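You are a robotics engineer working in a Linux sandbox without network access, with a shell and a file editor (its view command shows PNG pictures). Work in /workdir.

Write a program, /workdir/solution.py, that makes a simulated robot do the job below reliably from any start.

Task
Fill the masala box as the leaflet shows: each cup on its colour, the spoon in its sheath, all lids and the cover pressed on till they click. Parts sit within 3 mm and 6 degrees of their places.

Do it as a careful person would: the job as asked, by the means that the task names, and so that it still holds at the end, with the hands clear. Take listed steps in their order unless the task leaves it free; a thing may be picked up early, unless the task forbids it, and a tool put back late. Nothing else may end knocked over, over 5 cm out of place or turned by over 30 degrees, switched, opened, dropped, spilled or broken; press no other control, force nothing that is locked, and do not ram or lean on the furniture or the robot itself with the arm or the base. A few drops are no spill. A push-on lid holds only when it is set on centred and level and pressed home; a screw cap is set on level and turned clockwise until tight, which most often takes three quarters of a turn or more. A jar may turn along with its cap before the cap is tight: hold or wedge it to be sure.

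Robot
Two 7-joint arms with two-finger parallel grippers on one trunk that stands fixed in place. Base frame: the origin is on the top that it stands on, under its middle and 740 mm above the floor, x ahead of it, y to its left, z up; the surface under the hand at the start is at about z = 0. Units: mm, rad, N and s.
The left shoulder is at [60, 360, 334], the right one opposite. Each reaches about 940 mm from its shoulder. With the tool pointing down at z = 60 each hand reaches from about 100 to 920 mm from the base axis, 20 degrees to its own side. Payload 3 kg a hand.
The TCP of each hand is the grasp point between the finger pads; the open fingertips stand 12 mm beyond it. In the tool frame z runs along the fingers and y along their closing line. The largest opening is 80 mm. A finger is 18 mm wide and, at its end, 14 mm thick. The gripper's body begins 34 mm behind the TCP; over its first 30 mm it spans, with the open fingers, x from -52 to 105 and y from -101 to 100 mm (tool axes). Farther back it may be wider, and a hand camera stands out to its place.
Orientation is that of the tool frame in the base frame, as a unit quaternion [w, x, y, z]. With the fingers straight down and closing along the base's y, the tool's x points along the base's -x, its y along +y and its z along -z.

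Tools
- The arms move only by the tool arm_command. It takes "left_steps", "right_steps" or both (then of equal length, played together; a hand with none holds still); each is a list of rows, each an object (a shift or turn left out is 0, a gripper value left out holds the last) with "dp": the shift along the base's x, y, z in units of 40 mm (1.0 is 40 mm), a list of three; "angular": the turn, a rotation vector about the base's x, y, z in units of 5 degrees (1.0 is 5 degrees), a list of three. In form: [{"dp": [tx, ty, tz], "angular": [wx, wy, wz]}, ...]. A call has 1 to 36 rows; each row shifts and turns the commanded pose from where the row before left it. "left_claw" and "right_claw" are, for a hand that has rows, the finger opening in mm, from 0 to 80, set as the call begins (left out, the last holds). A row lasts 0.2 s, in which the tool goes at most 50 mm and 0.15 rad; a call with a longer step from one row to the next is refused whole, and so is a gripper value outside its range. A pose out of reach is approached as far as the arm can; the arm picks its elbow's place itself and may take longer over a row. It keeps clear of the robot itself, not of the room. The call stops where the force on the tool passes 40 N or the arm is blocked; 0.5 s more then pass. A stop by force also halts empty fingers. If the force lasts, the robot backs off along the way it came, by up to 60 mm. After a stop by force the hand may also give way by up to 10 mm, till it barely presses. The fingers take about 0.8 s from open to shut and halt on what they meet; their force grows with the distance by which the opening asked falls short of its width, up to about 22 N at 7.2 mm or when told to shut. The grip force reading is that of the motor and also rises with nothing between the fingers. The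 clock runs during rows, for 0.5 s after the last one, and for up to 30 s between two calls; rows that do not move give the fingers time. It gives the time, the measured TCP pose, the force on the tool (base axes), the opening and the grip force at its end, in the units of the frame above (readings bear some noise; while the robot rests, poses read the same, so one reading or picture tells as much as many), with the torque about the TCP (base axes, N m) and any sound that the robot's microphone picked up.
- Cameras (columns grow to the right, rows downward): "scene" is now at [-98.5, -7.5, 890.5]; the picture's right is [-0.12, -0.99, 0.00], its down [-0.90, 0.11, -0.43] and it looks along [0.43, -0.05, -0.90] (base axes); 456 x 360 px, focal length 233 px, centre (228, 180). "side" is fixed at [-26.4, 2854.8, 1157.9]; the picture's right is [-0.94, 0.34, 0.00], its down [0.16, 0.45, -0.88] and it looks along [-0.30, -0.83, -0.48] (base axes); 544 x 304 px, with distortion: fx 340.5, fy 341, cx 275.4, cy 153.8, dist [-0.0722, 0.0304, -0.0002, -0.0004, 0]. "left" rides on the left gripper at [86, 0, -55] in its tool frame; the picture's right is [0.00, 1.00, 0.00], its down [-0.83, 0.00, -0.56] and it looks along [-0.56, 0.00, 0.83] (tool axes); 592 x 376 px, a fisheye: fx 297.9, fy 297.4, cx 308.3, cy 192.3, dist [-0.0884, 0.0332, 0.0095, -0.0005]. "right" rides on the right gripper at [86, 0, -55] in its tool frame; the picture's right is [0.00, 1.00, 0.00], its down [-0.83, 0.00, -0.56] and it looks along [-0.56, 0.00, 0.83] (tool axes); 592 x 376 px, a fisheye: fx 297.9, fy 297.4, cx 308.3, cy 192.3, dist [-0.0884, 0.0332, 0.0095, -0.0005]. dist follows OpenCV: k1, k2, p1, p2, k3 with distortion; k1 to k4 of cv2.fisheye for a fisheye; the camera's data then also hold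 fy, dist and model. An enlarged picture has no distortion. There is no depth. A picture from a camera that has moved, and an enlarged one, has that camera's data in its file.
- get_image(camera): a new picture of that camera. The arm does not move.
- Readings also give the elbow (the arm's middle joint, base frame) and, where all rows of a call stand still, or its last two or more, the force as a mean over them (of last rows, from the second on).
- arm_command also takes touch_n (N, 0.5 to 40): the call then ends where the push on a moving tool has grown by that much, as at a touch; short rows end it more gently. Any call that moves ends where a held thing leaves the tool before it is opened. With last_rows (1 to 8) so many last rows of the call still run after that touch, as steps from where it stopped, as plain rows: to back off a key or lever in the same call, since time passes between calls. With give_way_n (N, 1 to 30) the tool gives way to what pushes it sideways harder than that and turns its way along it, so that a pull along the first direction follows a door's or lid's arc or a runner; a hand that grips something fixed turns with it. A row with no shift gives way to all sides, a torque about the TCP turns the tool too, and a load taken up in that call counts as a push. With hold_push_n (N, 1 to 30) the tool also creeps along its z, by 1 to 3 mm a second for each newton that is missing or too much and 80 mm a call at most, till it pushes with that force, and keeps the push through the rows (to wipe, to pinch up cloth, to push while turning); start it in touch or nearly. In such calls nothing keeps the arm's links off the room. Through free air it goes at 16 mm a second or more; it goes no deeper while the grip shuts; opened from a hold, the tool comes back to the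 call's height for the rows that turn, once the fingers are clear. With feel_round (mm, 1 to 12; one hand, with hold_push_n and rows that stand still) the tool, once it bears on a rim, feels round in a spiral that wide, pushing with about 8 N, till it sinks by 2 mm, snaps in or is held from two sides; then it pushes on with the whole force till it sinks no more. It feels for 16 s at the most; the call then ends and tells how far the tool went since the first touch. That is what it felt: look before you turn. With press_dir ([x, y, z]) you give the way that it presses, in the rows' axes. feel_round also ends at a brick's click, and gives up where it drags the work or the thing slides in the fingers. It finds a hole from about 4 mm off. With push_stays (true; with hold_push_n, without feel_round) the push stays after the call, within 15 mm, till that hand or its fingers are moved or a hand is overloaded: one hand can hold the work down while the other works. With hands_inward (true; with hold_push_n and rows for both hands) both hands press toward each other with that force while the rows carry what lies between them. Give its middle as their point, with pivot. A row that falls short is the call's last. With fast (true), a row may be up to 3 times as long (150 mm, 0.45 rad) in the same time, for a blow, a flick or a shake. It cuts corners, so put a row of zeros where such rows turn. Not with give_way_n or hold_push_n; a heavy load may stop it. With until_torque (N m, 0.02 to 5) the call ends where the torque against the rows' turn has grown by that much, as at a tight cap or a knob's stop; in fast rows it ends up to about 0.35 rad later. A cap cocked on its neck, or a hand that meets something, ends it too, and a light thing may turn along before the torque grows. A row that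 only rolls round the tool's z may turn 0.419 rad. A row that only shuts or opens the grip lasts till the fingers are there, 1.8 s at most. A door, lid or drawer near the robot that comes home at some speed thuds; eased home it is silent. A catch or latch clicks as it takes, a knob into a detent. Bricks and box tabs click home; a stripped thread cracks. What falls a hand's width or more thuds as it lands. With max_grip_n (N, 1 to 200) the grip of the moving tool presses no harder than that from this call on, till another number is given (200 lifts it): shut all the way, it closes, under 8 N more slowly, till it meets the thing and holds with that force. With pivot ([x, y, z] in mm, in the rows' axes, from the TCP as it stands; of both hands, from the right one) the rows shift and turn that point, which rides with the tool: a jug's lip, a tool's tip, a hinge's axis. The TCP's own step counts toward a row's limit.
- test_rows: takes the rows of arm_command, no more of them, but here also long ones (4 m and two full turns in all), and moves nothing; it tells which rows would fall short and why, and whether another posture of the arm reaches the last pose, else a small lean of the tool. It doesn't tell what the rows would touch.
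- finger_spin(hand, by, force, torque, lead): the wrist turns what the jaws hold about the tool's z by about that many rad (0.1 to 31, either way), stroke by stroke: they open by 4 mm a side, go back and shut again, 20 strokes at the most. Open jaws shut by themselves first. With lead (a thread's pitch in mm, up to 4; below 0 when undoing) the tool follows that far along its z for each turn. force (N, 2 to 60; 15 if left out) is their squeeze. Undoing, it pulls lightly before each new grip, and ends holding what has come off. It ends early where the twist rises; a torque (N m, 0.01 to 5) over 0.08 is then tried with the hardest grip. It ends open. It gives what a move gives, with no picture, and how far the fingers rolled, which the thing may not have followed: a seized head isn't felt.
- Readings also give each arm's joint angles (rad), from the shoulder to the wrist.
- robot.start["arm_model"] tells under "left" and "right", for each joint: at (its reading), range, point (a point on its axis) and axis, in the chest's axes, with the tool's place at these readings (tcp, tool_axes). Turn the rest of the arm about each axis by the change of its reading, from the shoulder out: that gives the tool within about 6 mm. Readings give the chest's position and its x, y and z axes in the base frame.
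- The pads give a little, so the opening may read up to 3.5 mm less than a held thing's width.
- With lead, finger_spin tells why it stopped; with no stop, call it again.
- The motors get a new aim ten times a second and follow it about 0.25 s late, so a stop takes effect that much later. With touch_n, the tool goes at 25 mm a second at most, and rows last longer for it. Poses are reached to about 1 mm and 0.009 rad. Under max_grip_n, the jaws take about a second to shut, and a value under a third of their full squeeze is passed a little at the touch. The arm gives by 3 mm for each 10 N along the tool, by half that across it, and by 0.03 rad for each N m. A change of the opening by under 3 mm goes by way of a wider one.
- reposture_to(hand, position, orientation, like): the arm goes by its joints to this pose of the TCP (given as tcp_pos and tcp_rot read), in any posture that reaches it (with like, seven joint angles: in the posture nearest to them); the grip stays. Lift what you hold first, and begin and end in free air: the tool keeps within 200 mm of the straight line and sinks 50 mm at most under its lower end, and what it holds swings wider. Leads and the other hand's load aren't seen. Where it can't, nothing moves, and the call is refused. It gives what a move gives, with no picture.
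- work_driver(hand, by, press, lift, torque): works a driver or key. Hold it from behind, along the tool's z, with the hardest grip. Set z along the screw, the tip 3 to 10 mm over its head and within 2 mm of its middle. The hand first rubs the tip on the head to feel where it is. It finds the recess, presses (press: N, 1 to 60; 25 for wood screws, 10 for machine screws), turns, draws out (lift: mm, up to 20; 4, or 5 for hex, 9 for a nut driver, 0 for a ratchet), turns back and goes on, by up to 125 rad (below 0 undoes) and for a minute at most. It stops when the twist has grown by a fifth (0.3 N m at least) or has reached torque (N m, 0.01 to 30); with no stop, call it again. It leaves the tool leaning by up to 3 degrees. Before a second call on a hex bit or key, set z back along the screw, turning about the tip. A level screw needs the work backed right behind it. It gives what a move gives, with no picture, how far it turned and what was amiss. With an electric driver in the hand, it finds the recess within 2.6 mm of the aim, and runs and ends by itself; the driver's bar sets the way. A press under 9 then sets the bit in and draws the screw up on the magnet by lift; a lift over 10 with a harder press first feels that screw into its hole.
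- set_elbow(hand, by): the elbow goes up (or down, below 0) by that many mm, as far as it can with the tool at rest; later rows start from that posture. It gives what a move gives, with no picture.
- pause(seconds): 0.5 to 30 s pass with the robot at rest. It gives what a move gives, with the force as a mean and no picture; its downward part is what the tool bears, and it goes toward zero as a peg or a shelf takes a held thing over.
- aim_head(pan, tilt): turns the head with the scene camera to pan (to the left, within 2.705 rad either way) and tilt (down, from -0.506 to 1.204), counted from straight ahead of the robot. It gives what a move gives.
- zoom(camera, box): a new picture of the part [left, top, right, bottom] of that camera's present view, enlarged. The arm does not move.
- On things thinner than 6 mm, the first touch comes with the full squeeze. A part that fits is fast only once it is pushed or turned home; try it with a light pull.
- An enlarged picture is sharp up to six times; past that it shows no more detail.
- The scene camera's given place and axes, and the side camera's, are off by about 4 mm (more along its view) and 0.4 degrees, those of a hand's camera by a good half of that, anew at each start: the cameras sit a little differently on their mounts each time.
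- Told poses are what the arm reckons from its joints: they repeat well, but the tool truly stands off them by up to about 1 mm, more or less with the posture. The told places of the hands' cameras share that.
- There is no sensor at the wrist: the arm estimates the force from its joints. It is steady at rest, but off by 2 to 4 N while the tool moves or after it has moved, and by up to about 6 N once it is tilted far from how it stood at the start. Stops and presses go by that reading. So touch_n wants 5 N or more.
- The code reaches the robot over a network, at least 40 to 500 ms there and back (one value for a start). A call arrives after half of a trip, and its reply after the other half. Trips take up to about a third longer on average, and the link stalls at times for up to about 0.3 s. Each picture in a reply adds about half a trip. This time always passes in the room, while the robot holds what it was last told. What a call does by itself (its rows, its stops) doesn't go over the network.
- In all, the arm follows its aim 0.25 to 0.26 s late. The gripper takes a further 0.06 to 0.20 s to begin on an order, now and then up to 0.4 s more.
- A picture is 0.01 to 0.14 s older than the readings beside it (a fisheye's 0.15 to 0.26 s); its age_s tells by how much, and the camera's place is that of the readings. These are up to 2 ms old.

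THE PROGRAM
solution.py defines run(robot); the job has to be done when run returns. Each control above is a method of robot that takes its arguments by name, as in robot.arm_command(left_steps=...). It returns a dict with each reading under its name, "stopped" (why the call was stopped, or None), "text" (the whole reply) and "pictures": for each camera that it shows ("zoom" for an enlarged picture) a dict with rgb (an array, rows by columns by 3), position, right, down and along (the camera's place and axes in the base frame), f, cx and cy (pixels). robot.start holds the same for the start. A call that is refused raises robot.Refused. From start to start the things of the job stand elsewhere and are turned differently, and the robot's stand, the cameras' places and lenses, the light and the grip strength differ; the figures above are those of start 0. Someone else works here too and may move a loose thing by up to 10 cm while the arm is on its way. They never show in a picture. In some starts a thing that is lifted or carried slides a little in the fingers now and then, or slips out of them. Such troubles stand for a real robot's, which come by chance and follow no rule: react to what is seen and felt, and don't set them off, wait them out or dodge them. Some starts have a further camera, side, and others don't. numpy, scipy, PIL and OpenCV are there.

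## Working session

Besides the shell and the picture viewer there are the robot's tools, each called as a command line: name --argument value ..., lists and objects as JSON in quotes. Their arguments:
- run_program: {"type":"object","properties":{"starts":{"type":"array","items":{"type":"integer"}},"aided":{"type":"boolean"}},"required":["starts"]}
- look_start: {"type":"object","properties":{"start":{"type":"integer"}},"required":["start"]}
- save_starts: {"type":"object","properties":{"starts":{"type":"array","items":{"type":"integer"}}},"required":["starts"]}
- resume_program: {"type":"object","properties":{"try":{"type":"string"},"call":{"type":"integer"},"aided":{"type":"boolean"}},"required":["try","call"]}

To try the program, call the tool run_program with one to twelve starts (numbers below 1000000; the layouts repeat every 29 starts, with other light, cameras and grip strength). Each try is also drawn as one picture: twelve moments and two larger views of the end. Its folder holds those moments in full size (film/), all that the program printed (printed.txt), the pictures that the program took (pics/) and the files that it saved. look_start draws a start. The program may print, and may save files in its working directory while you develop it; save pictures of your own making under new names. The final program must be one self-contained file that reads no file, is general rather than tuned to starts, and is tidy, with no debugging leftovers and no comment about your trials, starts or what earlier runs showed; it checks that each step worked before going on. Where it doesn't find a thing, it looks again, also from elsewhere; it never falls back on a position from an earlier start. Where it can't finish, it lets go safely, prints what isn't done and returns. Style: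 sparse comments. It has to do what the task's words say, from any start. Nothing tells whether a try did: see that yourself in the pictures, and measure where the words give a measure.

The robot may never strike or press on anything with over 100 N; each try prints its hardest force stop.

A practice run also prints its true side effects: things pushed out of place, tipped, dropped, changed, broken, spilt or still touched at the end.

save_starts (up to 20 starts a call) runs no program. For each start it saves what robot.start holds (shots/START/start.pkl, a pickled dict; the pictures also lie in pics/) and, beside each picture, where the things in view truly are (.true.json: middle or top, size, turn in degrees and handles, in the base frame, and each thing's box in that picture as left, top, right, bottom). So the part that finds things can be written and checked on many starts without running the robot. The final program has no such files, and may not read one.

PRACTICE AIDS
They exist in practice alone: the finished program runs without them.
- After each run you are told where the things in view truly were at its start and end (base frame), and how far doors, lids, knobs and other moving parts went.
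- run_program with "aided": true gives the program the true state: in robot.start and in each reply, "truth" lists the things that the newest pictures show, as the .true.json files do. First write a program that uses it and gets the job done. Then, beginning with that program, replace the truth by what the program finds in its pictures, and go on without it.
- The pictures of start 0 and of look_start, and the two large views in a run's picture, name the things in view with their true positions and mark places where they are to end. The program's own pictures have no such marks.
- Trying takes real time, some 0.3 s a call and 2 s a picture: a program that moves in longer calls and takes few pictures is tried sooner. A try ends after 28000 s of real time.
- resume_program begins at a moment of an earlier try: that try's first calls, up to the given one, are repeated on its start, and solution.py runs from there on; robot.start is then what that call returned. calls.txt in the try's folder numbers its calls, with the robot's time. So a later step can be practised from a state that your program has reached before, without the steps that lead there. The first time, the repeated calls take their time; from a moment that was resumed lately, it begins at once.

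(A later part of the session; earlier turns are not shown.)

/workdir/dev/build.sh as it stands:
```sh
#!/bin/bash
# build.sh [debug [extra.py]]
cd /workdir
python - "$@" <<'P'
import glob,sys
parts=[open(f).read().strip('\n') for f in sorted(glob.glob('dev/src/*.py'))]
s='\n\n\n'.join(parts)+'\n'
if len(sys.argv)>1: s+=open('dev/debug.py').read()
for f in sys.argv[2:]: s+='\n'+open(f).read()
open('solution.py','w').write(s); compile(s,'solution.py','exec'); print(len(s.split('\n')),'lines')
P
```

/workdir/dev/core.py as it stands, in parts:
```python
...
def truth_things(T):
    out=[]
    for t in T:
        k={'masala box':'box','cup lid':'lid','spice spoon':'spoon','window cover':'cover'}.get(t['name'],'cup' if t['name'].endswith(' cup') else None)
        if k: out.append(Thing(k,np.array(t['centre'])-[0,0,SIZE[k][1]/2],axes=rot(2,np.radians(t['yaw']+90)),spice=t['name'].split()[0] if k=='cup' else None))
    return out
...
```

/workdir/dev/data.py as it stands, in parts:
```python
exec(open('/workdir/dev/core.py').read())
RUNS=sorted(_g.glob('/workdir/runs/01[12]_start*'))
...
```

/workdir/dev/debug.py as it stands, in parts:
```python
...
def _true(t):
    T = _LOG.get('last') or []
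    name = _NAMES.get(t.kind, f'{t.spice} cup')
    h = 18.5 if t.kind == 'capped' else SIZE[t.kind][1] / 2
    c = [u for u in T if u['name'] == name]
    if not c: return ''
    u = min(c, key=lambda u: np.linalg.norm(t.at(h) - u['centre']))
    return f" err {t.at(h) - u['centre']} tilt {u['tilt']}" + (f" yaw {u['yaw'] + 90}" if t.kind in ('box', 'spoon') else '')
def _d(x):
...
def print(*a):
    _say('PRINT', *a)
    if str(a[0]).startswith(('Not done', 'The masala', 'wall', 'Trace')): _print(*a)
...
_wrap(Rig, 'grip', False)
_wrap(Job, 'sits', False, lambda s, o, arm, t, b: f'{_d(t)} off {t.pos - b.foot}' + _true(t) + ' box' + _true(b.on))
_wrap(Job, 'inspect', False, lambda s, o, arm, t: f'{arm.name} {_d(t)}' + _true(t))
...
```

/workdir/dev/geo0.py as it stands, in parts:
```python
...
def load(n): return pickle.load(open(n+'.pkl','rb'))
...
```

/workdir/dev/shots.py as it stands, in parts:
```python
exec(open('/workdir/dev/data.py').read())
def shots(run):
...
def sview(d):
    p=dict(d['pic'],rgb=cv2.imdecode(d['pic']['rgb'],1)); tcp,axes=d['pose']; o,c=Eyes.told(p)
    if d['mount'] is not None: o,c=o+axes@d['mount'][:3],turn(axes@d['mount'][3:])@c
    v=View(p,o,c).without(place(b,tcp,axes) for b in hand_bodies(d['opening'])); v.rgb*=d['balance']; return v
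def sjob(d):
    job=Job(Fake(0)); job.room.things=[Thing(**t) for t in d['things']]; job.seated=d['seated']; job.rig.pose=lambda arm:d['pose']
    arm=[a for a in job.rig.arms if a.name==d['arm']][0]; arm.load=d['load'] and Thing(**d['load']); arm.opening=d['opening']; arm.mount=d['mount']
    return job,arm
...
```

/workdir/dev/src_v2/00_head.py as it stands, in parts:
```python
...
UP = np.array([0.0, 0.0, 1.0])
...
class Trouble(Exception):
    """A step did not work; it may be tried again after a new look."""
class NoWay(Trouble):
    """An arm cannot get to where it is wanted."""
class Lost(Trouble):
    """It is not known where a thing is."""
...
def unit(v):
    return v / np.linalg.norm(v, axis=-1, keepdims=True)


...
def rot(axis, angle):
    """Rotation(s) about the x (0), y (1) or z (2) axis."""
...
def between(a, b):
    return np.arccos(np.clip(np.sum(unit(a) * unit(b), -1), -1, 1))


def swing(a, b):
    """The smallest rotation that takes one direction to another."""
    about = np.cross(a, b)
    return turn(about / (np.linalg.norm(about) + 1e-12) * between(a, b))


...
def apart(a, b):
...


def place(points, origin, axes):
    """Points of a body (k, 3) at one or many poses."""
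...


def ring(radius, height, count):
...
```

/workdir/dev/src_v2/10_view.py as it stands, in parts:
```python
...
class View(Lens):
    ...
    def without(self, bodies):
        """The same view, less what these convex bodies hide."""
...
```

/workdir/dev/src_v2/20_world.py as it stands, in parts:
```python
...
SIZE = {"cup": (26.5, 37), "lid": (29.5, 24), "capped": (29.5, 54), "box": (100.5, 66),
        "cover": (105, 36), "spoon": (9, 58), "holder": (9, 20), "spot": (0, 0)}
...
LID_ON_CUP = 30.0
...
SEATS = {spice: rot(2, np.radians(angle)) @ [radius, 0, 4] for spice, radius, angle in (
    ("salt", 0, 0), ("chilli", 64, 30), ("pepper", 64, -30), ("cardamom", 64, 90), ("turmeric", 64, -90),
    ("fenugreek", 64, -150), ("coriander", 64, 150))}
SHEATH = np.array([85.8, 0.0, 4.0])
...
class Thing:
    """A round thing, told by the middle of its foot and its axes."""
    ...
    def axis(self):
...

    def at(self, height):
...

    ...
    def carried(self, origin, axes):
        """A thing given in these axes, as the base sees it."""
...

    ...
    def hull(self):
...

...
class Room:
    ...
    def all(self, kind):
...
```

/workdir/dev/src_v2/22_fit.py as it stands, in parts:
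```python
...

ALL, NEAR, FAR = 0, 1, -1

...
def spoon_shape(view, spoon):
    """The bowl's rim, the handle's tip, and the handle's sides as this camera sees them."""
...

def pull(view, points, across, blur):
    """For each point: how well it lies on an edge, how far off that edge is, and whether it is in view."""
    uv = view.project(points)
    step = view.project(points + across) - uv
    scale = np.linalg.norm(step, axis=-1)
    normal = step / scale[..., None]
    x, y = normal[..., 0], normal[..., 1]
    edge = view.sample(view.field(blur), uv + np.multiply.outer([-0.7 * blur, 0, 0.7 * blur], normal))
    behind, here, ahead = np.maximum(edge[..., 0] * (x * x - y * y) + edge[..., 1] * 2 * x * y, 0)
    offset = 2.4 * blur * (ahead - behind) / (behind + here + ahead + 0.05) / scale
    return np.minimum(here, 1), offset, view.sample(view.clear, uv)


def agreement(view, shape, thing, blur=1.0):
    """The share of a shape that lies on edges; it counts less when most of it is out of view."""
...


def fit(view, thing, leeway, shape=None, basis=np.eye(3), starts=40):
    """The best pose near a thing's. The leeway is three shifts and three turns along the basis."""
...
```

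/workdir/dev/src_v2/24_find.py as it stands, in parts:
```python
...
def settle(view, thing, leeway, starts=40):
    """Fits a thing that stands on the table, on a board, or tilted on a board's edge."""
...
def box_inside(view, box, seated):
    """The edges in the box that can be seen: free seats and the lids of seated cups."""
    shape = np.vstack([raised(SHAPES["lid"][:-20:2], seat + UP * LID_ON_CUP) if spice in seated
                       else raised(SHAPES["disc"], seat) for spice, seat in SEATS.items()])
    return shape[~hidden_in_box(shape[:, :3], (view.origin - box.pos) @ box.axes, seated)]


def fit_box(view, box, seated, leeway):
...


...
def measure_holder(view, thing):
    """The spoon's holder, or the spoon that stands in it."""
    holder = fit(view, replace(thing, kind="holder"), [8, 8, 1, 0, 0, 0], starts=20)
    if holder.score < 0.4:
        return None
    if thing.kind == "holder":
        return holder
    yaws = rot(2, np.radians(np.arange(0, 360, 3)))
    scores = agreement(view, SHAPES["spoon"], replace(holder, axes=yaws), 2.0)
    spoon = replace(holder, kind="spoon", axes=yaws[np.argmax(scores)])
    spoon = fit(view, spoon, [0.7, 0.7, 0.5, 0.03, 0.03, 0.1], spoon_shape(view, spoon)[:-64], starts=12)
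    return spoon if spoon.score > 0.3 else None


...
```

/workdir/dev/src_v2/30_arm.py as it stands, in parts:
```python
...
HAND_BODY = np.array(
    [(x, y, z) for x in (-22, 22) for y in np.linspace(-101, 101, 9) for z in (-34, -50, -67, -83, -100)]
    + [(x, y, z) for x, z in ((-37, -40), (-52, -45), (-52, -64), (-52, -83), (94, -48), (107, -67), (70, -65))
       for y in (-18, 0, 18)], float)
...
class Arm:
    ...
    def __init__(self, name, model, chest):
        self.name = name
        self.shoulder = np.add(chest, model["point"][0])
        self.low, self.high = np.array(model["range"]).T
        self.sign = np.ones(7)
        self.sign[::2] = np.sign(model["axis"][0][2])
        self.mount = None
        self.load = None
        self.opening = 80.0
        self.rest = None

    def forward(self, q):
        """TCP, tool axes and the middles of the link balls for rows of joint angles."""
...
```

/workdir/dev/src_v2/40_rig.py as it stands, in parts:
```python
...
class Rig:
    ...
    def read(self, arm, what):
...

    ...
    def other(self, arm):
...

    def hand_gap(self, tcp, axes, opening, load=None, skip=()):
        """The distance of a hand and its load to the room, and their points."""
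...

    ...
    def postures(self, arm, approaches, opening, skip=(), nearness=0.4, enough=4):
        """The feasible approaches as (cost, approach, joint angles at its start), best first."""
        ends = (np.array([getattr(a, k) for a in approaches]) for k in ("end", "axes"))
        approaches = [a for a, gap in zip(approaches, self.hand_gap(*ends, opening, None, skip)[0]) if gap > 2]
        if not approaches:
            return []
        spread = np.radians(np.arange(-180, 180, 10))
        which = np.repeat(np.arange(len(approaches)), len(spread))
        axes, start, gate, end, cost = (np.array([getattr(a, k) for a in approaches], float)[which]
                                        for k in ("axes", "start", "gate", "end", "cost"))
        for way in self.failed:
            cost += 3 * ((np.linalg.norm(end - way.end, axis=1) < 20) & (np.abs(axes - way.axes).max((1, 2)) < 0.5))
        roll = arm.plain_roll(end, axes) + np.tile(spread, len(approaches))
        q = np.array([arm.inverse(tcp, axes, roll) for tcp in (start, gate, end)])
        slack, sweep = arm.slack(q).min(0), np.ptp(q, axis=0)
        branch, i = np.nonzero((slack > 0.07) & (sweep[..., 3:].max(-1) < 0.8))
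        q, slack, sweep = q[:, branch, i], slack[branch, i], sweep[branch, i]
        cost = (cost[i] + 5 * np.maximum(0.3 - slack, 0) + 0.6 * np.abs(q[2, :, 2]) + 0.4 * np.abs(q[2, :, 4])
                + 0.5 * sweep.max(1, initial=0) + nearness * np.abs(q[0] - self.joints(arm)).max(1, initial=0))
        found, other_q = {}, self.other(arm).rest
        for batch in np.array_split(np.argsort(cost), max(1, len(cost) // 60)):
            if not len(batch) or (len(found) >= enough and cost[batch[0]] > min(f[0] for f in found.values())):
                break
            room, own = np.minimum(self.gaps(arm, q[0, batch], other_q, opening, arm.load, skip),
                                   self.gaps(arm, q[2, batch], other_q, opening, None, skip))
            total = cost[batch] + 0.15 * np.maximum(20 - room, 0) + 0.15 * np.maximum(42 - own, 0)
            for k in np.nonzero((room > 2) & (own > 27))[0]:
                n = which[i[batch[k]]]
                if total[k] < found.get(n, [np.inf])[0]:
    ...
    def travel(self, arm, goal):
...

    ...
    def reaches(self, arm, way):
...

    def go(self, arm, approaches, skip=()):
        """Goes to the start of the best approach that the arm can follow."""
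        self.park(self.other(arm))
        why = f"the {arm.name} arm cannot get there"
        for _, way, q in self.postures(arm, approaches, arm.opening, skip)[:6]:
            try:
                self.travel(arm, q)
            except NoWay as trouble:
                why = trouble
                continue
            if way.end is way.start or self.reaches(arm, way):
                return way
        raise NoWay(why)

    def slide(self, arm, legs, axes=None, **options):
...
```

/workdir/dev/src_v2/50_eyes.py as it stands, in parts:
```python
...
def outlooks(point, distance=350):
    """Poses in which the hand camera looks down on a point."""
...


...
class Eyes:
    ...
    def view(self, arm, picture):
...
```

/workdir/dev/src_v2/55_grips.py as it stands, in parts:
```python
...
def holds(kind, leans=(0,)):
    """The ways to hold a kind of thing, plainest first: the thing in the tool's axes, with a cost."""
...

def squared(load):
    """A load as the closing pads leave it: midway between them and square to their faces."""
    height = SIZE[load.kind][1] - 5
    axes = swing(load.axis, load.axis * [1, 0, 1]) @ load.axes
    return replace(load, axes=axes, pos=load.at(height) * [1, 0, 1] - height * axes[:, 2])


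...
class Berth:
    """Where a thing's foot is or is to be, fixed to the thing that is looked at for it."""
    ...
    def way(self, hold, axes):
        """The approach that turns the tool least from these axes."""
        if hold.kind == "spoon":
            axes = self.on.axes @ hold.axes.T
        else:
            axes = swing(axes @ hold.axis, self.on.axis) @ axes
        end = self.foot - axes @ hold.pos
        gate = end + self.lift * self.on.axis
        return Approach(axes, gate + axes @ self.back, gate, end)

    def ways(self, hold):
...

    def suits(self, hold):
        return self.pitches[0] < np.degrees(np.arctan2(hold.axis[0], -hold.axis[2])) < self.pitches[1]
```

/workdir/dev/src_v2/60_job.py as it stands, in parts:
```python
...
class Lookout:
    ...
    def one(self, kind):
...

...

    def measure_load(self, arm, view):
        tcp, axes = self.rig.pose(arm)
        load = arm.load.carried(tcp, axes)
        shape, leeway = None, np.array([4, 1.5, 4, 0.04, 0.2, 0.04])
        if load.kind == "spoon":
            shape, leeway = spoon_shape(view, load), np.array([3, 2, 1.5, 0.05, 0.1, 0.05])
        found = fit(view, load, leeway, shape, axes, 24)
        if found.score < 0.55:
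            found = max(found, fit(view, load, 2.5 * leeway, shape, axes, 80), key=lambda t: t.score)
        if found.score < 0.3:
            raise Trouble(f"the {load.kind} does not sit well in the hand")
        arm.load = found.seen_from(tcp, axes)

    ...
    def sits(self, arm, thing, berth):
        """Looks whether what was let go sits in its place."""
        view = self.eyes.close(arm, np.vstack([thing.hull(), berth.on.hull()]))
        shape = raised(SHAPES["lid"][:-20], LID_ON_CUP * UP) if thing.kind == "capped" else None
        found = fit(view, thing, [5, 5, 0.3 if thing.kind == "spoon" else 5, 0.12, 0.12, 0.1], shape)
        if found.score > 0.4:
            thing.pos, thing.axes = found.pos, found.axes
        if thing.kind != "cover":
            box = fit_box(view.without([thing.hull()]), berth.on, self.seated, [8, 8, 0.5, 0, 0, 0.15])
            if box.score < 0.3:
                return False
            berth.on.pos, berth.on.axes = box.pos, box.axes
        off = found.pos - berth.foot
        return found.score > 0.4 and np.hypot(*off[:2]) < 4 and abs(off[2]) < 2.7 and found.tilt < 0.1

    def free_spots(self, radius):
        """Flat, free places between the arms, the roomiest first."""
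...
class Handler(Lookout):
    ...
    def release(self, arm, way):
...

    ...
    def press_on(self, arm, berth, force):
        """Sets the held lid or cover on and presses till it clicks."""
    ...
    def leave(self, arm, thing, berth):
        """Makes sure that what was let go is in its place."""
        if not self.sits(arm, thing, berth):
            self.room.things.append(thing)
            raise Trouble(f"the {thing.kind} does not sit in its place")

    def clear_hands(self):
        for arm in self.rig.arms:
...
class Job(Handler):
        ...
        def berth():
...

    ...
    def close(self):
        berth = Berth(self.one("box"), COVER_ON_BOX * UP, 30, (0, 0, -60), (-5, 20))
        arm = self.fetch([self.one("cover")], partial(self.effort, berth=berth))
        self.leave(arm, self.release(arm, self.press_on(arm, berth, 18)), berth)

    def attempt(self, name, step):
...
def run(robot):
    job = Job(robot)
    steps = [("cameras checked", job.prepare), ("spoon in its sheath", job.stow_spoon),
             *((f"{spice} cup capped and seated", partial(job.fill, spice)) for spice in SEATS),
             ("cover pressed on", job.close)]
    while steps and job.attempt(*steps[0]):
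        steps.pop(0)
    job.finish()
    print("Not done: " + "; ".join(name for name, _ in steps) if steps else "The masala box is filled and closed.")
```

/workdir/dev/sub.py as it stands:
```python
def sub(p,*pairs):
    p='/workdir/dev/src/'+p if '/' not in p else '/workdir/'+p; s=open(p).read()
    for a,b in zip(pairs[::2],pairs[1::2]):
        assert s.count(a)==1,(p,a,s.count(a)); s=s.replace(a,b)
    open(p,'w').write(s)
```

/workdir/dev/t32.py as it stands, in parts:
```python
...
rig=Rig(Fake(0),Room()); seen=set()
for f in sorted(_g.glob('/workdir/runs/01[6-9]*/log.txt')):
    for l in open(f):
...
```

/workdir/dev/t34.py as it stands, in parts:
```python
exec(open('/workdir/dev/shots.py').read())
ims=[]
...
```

View /workdir/dev/a.png

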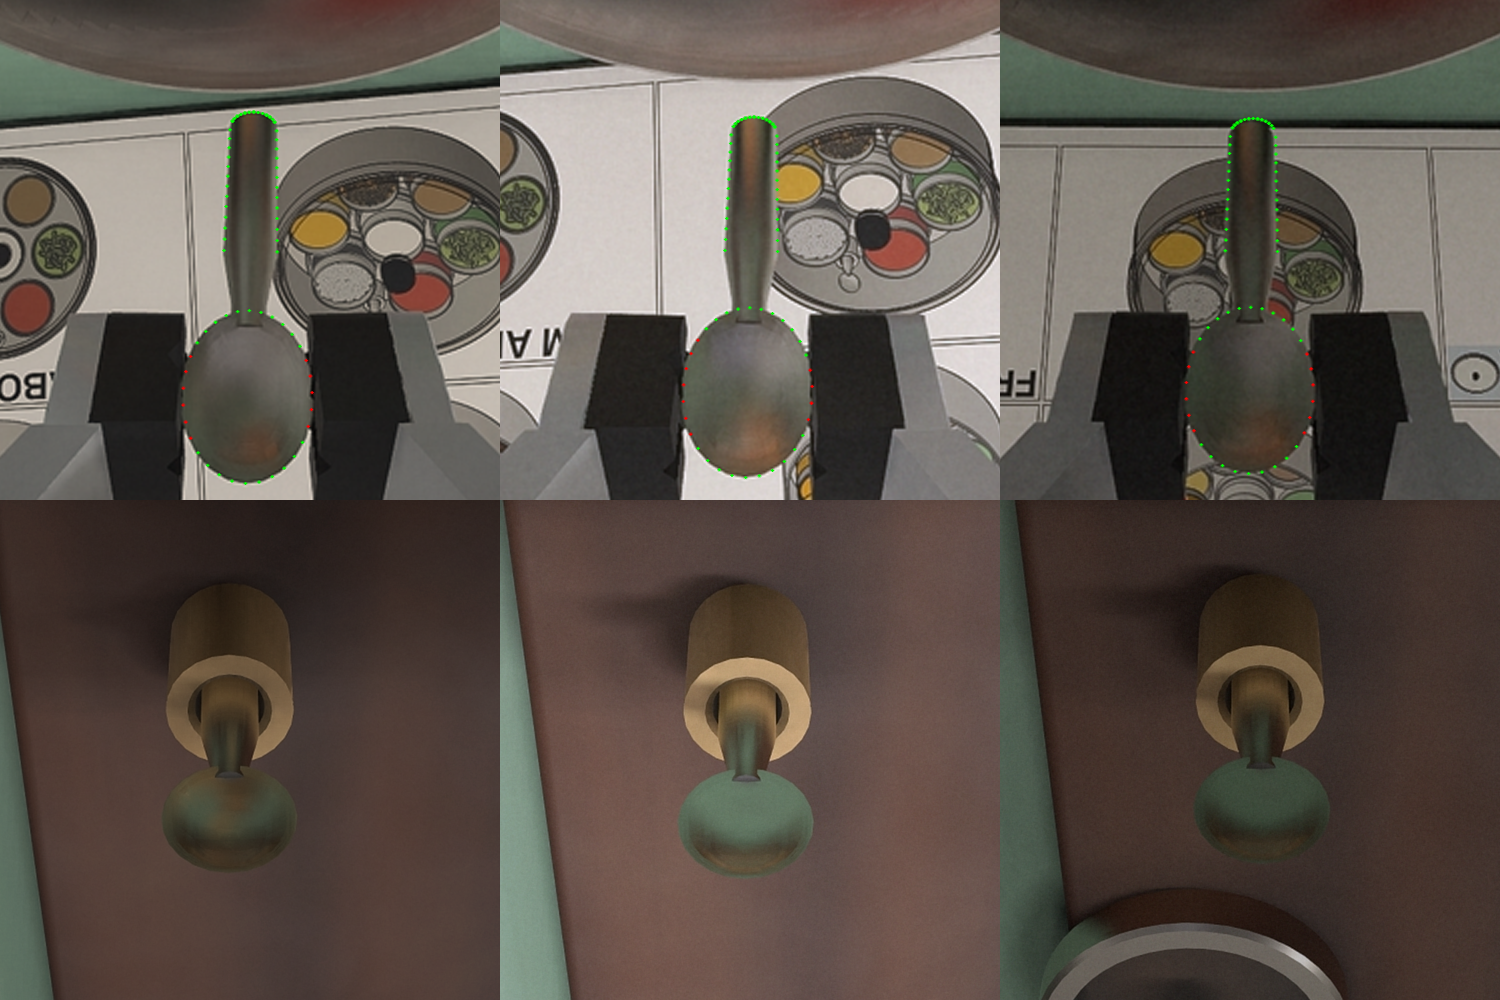

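```bash
cd /workdir; cat > dev/t35.py <<'E'
# accuracy of measure / measure_load on saved zoom shots; usage: t35.py srcdir
import sys
src=open('/workdir/dev/core.py').read().replace('dev/src/',f'dev/{sys.argv[1]}/')
exec(open('/workdir/dev/shots.py').read().replace("exec(open('/workdir/dev/data.py').read())","exec(open('/workdir/dev/data.py').read().replace(\"exec(open('/workdir/dev/core.py').read())\",'exec(src)'))"))
NAMES={'box':'masala box','lid':'cup lid','spoon':'spice spoon','cover':'window cover'}
def err(t,T):
    c=[u for u in T if u['name']==NAMES.get(t.kind,f'{t.spice} cup')]
    if not c: return None
    h=18.5 if t.kind=='capped' else SIZE[t.kind][1]/2
    u=min(c,key=lambda u:np.linalg.norm(t.at(h)-u['centre'])); return t.at(h)-u['centre'],np.degrees(t.tilt)-u['tilt']
R={}
for run in sorted(_g.glob('/workdir/runs/016_*')):
    S=shots(run); log=open(run+'/log.txt').read().split('\n')
    for l in log:
        if 'measure_load' in l or 'measure -> <lid' in l:
            n=int(l[1:].split()[0]); d=S[n]; job,arm=sjob(d); v=sview(d)
            if 'measure_load' in l:
                job.measure_load(arm,v); t=arm.load.carried(*d['pose']); key='held '+t.kind
            else:
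                p=np.array(l.split('<lid [')[1].split(']')[0].split(),float); t=min(job.room.all('lid'),key=lambda t:apart(t.pos,p)); t=settle(v,t,10); key='lid'
            e=err(t,d['truth'])
            if e and np.linalg.norm(e[0])<15: R.setdefault(key,[]).append([*(e[0]@d['pose'][1]),e[1],t.score])
for k,r in R.items():
    r=np.array(r); print(k,len(r),'mean',r.mean(0),'sd',r.std(0),'max',np.abs(r[:,:4]).max(0),'minscore %.2f'%r[:,4].min())
E
python dev/t35.py src_v2
cat > /tmp/e2.py <<'E'
exec(open('/workdir/dev/sub.py').read())
s=open('/workdir/dev/src/22_fit.py').read()
a=s.index('ALL, NEAR, FAR'); b=s.index('def pull(')
new='''# A shape has rows of point, tangent, the normals of two faces that meet there (none: always seen), and girth.
TOP, OUT, UNDER, IN = np.radians([90, 0, -90, 180])


def circle(radius, height, count, *faces):
    out = ring(1, 0, count)
    normals = [np.cos(face) * out + np.sin(face) * UP for face in (2 * faces)[:2]] or [0 * out] * 2
    return np.hstack([ring(radius, height, count), np.cross(UP, out), *normals, np.zeros((count, 1))])


def flanks(radius, low, high, count):
    """The two sides of a cylinder, wherever the camera sees them."""
    return np.array([np.r_[height * UP, UP, np.zeros(6), side * radius]
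                     for side in (1, -1) for height in np.linspace(low, high, count)])


def bowl_rim(count=32):
    """The upright oval of the spoon's bowl, which is open toward -x."""
    c, s, _ = ring(1, 0, count).T
    return np.stack([0 * c - 2, 8.3 * c, 47 + 11.2 * s, 0 * c, -8.3 * s, 11.2 * c] + [0 * c] * 7, 1)


def raised(shape, offset):
    return shape + np.r_[offset, np.zeros(10)]


LID_TOP = np.vstack([circle(24.65, 10, 40, TOP), circle(28.67, 10, 24, TOP), circle(29.67, 8.6, 32, TOP, OUT),
                     circle(6.7, 23, 20, TOP, OUT)])
SHAPES = {
    "cup": np.vstack([circle(24.55, 37, 40), circle(26.42, 35.8, 40), circle(26.5, 26.4, 24, OUT),
                      circle(26.6, 11.5, 24, OUT), circle(24.6, 30, 20, IN)]),
    "lid": np.vstack([LID_TOP, circle(29.67, 0, 12, OUT), circle(26.9, 1.3, 8, IN)]),
    "capped": np.vstack([raised(LID_TOP, UP * LID_ON_CUP), circle(29.67, LID_ON_CUP, 12, OUT),
                         circle(26.6, 11.5, 24, OUT), circle(26.3, 0.7, 24, OUT, UNDER),
                         circle(26.6, 26.4, 24, -0.7), flanks(26.6, 2, 18, 5), flanks(6.6, 44, 51, 3)]),
    "cover": np.vstack([circle(93.7, 12, 72), circle(102.3, 12, 36), circle(104.5, 9.3, 60), circle(13, 33, 16)]),
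    "rim": np.vstack([circle(98.5, 66, 48), circle(100, 66, 60)]),
    "disc": circle(25.2, 0, 24),
    "sheath": np.vstack([circle(5, 23, 12), circle(8.7, 23, 12)]),
    "holder": np.vstack([circle(9, 20, 32), circle(6.1, 20, 16), circle(9, 0, 12, OUT)]),
    "bowl": bowl_rim(),
    "spoon": np.vstack([bowl_rim(), flanks(4, 1, 25, 13), circle(3.9, 0.3, 48, OUT)]),
}


def outline(view, shape, pos, axes):
    """A shape's points, their normals across the line of sight, and how well each faces the camera."""
    points, along, *faces = (shape[:, k:k + 3] @ np.swapaxes(axes, -1, -2) for k in (0, 3, 6, 9))
    points, girth = points + pos[..., None, :], shape[:, 12]
    sight = unit(view.origin - points)
    across = np.cross(along, sight)
    facing = np.where(shape[:, 6:12].any(1), 6 * np.max(np.sum(sight * faces, -1), 0) - 0.6,
                      np.where(girth, 3 * np.linalg.norm(across, axis=-1) - 1, 1))
    return points + girth[:, None] * unit(across), unit(across), np.clip(facing, 0, 1)


'''
open('/workdir/dev/src/22_fit.py','w').write(s[:a]+new+s[b:])
sub('24_find.py','raised(SHAPES["lid"][:-20:2], seat','raised(LID_TOP[::2], seat',
'''agreement(view, SHAPES["spoon"], replace(holder, axes=yaws), 2.0)''','''agreement(view, SHAPES["bowl"], replace(holder, axes=yaws), 2.0)''',
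'''spoon_shape(view, spoon)[:-64], starts=12)''','''SHAPES["bowl"], starts=12)''')
sub('60_job.py','''        shape, leeway = None, np.array([4, 1.5, 4, 0.04, 0.2, 0.04])
        if load.kind == "spoon":
            shape, leeway = spoon_shape(view, load), np.array([3, 2, 1.5, 0.05, 0.1, 0.05])
        found = fit(view, load, leeway, shape, axes, 24)
        if found.score < 0.55:
            found = max(found, fit(view, load, 2.5 * leeway, shape, axes, 80), key=lambda t: t.score)
''','''        leeway = np.array([3, 2, 1.5, 0.05, 0.1, 0.05] if load.kind == "spoon" else [4, 1.5, 4, 0.04, 0.2, 0.04])
        found = fit(view, load, leeway, None, axes, 24)
        if found.score < 0.55:
            found = max(found, fit(view, load, 2.5 * leeway, None, axes, 80), key=lambda t: t.score)
''','''raised(SHAPES["lid"][:-20], LID_ON_CUP * UP)''','''raised(LID_TOP, LID_ON_CUP * UP)''')
E
python /tmp/e2.py; python dev/t35.py src
```

```text
held spoon 10 mean [-0.57 -0.15  0.13 -0.02  0.67] sd [0.58 0.57 0.37 0.4  0.11] max [1.23 1.08 0.77 0.73] minscore 0.50
lid 59 mean [-0.23 -0.08  0.5   0.01  0.71] sd [0.53 0.56 0.25 0.11 0.05] max [1.4  1.49 1.25 0.57] minscore 0.58
held lid 54 mean [-0.19  0.01 -0.12  0.46  0.67] sd [0.66 0.65 0.56 0.65 0.07] max [2.43 1.51 1.94 4.08] minscore 0.45
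held capped 58 mean [ 0.16  0.03 -0.27  0.39  0.69] sd [0.65 0.65 0.56 0.56 0.06] max [1.8  1.3  1.38 3.  ] minscore 0.56
held spoon 10 mean [-0.08 -0.13 -0.27  0.1   0.66] sd [0.65 0.57 0.35 0.52 0.11] max [1.58 1.11 0.85 0.85] minscore 0.49
lid 59 mean [-0.24 -0.08  0.5   0.01  0.71] sd [0.53 0.56 0.25 0.11 0.06] max [1.4  1.49 1.25 0.57] minscore 0.51
held lid 54 mean [-0.19  0.01 -0.12  0.46  0.67] sd [0.65 0.65 0.56 0.65 0.07] max [2.43 1.51 1.94 4.08] minscore 0.45
held capped 58 mean [ 0.16  0.04 -0.28  0.4   0.65] sd [0.66 0.64 0.52 0.56 0.07] max [1.8  1.3  1.47 3.  ] minscore 0.51
```

```bash
cd /workdir; cat > /tmp/e3.py <<'E'
exec(open('/workdir/dev/sub.py').read())
sub('30_arm.py','''        self.rest = None
''','''        self.rest = None
        self.refused = []
''')
sub('40_rig.py','''        found, other_q = {}, self.other(arm).rest
''','''        for refused in arm.refused:
            cost += 3 * (np.abs(q[0] - refused).max(1, initial=0) < 0.4)
        found, other_q = {}, self.other(arm).rest
''',
'''        for _, way, q in self.postures(arm, approaches, arm.opening, skip)[:6]:
            try:
                self.travel(arm, q)
            except NoWay as trouble:
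                why = trouble
                continue
            if way.end is way.start or self.reaches(arm, way):
                return way
        raise NoWay(why)
''','''        for _ in range(6):
            found = self.postures(arm, approaches, arm.opening, skip)
            if not found:
                break
            _, way, q = found[0]
            approaches = [other for other in approaches if other is not way]
            try:
                self.travel(arm, q)
                if way.end is way.start or self.reaches(arm, way):
                    return way
            except NoWay as trouble:
                why = trouble
            arm.refused.append(q)
        raise NoWay(why)
''',
'''        ends = (np.array([getattr(a, k) for a in approaches]) for k in ("end", "axes"))
        approaches = [a for a, gap in zip(approaches, self.hand_gap(*ends, opening, None, skip)[0]) if gap > 2]
''','''        if approaches:
            ends = (np.array([getattr(a, k) for a in approaches]) for k in ("end", "axes"))
            approaches = [a for a, gap in zip(approaches, self.hand_gap(*ends, opening, None, skip)[0]) if gap > 2]
''')
sub('55_grips.py','''def squared(load):''','''def pitch_of(hold):
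    return np.degrees(np.arctan2(hold.axis[0], -hold.axis[2]))


def squared(load):''',
'''        if hold.kind == "spoon":
            axes = self.on.axes @ hold.axes.T
        else:
            axes = swing(axes @ hold.axis, self.on.axis) @ axes
        end = self.foot - axes @ hold.pos
''','''        # What is held too steeply for the hand to clear the table is set down on its edge.
        lean = 0
        if self.on.kind == "spot":
            lean = np.radians(pitch_of(hold) - np.clip(pitch_of(hold), -36, 65 if hold.kind == "capped" else 50))
        if hold.kind == "spoon":
            axes = self.on.axes @ hold.axes.T
        else:
            axes = swing(axes @ rot(1, lean) @ hold.axis, self.on.axis) @ axes
        end = self.foot + SIZE[hold.kind][0] * abs(np.sin(lean)) * UP - axes @ hold.pos
''',
'''np.degrees(np.arctan2(hold.axis[0], -hold.axis[2])) < self.pitches[1]''','''pitch_of(hold) < self.pitches[1]''')
sub('60_job.py','''        shape = raised(LID_TOP, LID_ON_CUP * UP) if thing.kind == "capped" else None
        found = fit(view, thing, [5, 5, 0.3 if thing.kind == "spoon" else 5, 0.12, 0.12, 0.1], shape)
        if found.score > 0.4:
            thing.pos, thing.axes = found.pos, found.axes
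        if thing.kind != "cover":
            box = fit_box(view.without([thing.hull()]), berth.on, self.seated, [8, 8, 0.5, 0, 0, 0.15])
            if box.score < 0.3:
                return False
            berth.on.pos, berth.on.axes = box.pos, box.axes
        off = found.pos - berth.foot
        return found.score > 0.4 and np.hypot(*off[:2]) < 4 and abs(off[2]) < 2.7 and found.tilt < 0.1
''','''        box = fit_box(view.without([thing.hull()]), berth.on, self.seated, [8, 8, 0.5, 0, 0, 0.15])
        if box.score > 0.3:
            berth.on.pos, berth.on.axes = box.pos, box.axes
        shape = raised(LID_TOP, LID_ON_CUP * UP) if thing.kind == "capped" else SHAPES["bowl"]
        found = fit(view, replace(thing, pos=berth.foot), [5, 5, 0.3, 0.12, 0.12, 0.1], shape)
        thing.score = found.score
        return found.score > 0.4 and apart(found.at(40), berth.foot) < 4.5 and found.tilt < 0.1
''',
'''        if not self.sits(arm, thing, berth):
            self.room.things.append(thing)
            raise Trouble(f"the {thing.kind} does not sit in its place")
''','''        if not self.sits(arm, thing, berth):
            self.rig.go(arm, outlooks(berth.foot, 250))
            if not self.sits(arm, thing, berth):
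                raise Lost(f"the {thing.kind} does not sit in its place")
''',
'''        self.leave(arm, self.release(arm, self.press_on(arm, berth, 18)), berth)
''','''        self.release(arm, self.press_on(arm, berth, 18))
''')
sub('dev/debug.py',"""f'{_d(t)} off {t.pos - b.foot}' + _true(t) + ' box' + _true(b.on))""","""f'{_d(t)} box' + _true(b.on))""")
E
python /tmp/e3.py; cat > dev/t36.py <<'E'
exec(open('/workdir/dev/shots.py').read())
# sits on saved shots
R=[]
_fit=fit
def fit(*a,**k):
    global last
    last=_fit(*a,**k); return last
for run in sorted(_g.glob('/workdir/runs/016_*')):
    S=shots(run)
    for l in open(run+'/log.txt'):
        if 'sits ->' in l and '<cover' not in l:
            n=int(l[1:].split()[0]); d=S[n]; job,arm=sjob(d); v=sview(d); job.eyes.close=lambda *a:v
            kind,sp=l.split('<')[1].split()[:2]; box=job.one('box'); b=Berth(box,SHEATH if kind=='spoon' else SEATS[sp])
            t=Thing(kind,b.foot,box.axes); ok=job.sits(arm,t,b)
            R.append((kind=='spoon',ok,last.score,apart(last.at(40),b.foot),np.degrees(last.tilt)))
R=np.array(R,float)
for m in (R[:,0]==1,R[:,0]==0): print(m.sum(),R[m].mean(0),R[m].min(0),R[m].max(0))
# steep put-down geometry
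for kind in ('lid','capped'):
  for h,c in holds(kind):
    w=Berth(Thing('spot',np.zeros(3))).ways(h)[3]; t=h.carried(w.end,w.axes)
    w2=Berth(Thing('spot',np.zeros(3))).way(h,w.axes)
    print(kind,round(pitch_of(h)),'tilt %.0f'%np.degrees(t.tilt),'tool %.0f'%np.degrees(between(w.axes[:,2],-UP)),'low %.1f'%t.hull()[:,2].min(),'body %.0f'%place(HAND_BODY,w.end,w.axes)[:,2].min(),np.abs(w2.axes-w.axes).max().round(3))
E
python dev/t36.py
```

```text
10 [1.   1.   0.61 0.73 1.28] [1.   1.   0.42 0.39 0.2 ] [1.   1.   0.69 1.25 2.86]
53 [0.   1.   0.76 0.7  1.87] [0.   1.   0.61 0.15 0.1 ] [0.   1.   0.86 1.25 3.55]
lid 0 tilt 0 tool 0 low 0.0 body 58 0.0
lid 15 tilt 0 tool 15 low -0.0 body 54 0.0
lid 30 tilt 0 tool 30 low -0.0 body 40 0.0
lid -15 tilt 0 tool 15 low -0.0 body 48 0.0
lid 40 tilt 0 tool 40 low -0.0 body 29 0.0
lid -27 tilt 0 tool 27 low -0.0 body 27 0.0
lid 50 tilt 0 tool 50 low -0.0 body 16 0.0
lid -38 tilt 2 tool 36 low -0.0 body 12 0.0
lid 60 tilt 10 tool 50 low -0.1 body 20 0.0
lid -48 tilt 12 tool 36 low -0.1 body 16 0.0
lid 70 tilt 20 tool 50 low -0.2 body 23 0.0
capped 0 tilt 0 tool 0 low 0.0 body 88 0.0
capped 15 tilt 0 tool 15 low -0.0 body 84 0.0
capped 30 tilt 0 tool 30 low -0.0 body 70 0.0
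capped -15 tilt 0 tool 15 low -0.0 body 78 0.0
capped 40 tilt 0 tool 40 low -0.0 body 59 0.0
capped -27 tilt 0 tool 27 low -0.0 body 57 0.0
capped 50 tilt 0 tool 50 low -0.0 body 46 0.0
capped -38 tilt 2 tool 36 low -0.0 body 42 0.0
capped 60 tilt 0 tool 60 low -0.0 body 34 0.0
capped -48 tilt 12 tool 36 low -0.1 body 46 0.0
capped 70 tilt 5 tool 65 low -0.0 body 29 0.0
```

```bash
cd /workdir; sed -i 's/return found.score > 0.4 and apart(found.at(40)/return found.score > 0.35 and apart(found.at(40)/' dev/src/60_job.py; dev/build.sh debug; cat > dev/rep.sh <<'E'
#!/bin/bash
cd /workdir; grep -E "PRINT|SLIP|REFUSED|UNREACHED|sits -> False|DROP" runs/$1*/log.txt | grep -v "wall \|is filled" | sed -e 's/runs.[0-9]*_//' -e 's/.log.txt//' -e 's/  */ /g' -e 's/reposture_to was refused: it found no way there; nothing moved/noway/' | cut -c1-${W:-150}
E
chmod +x dev/rep.sh; rm -rf runs/013* runs/015*
```

```text
1725 lines
```

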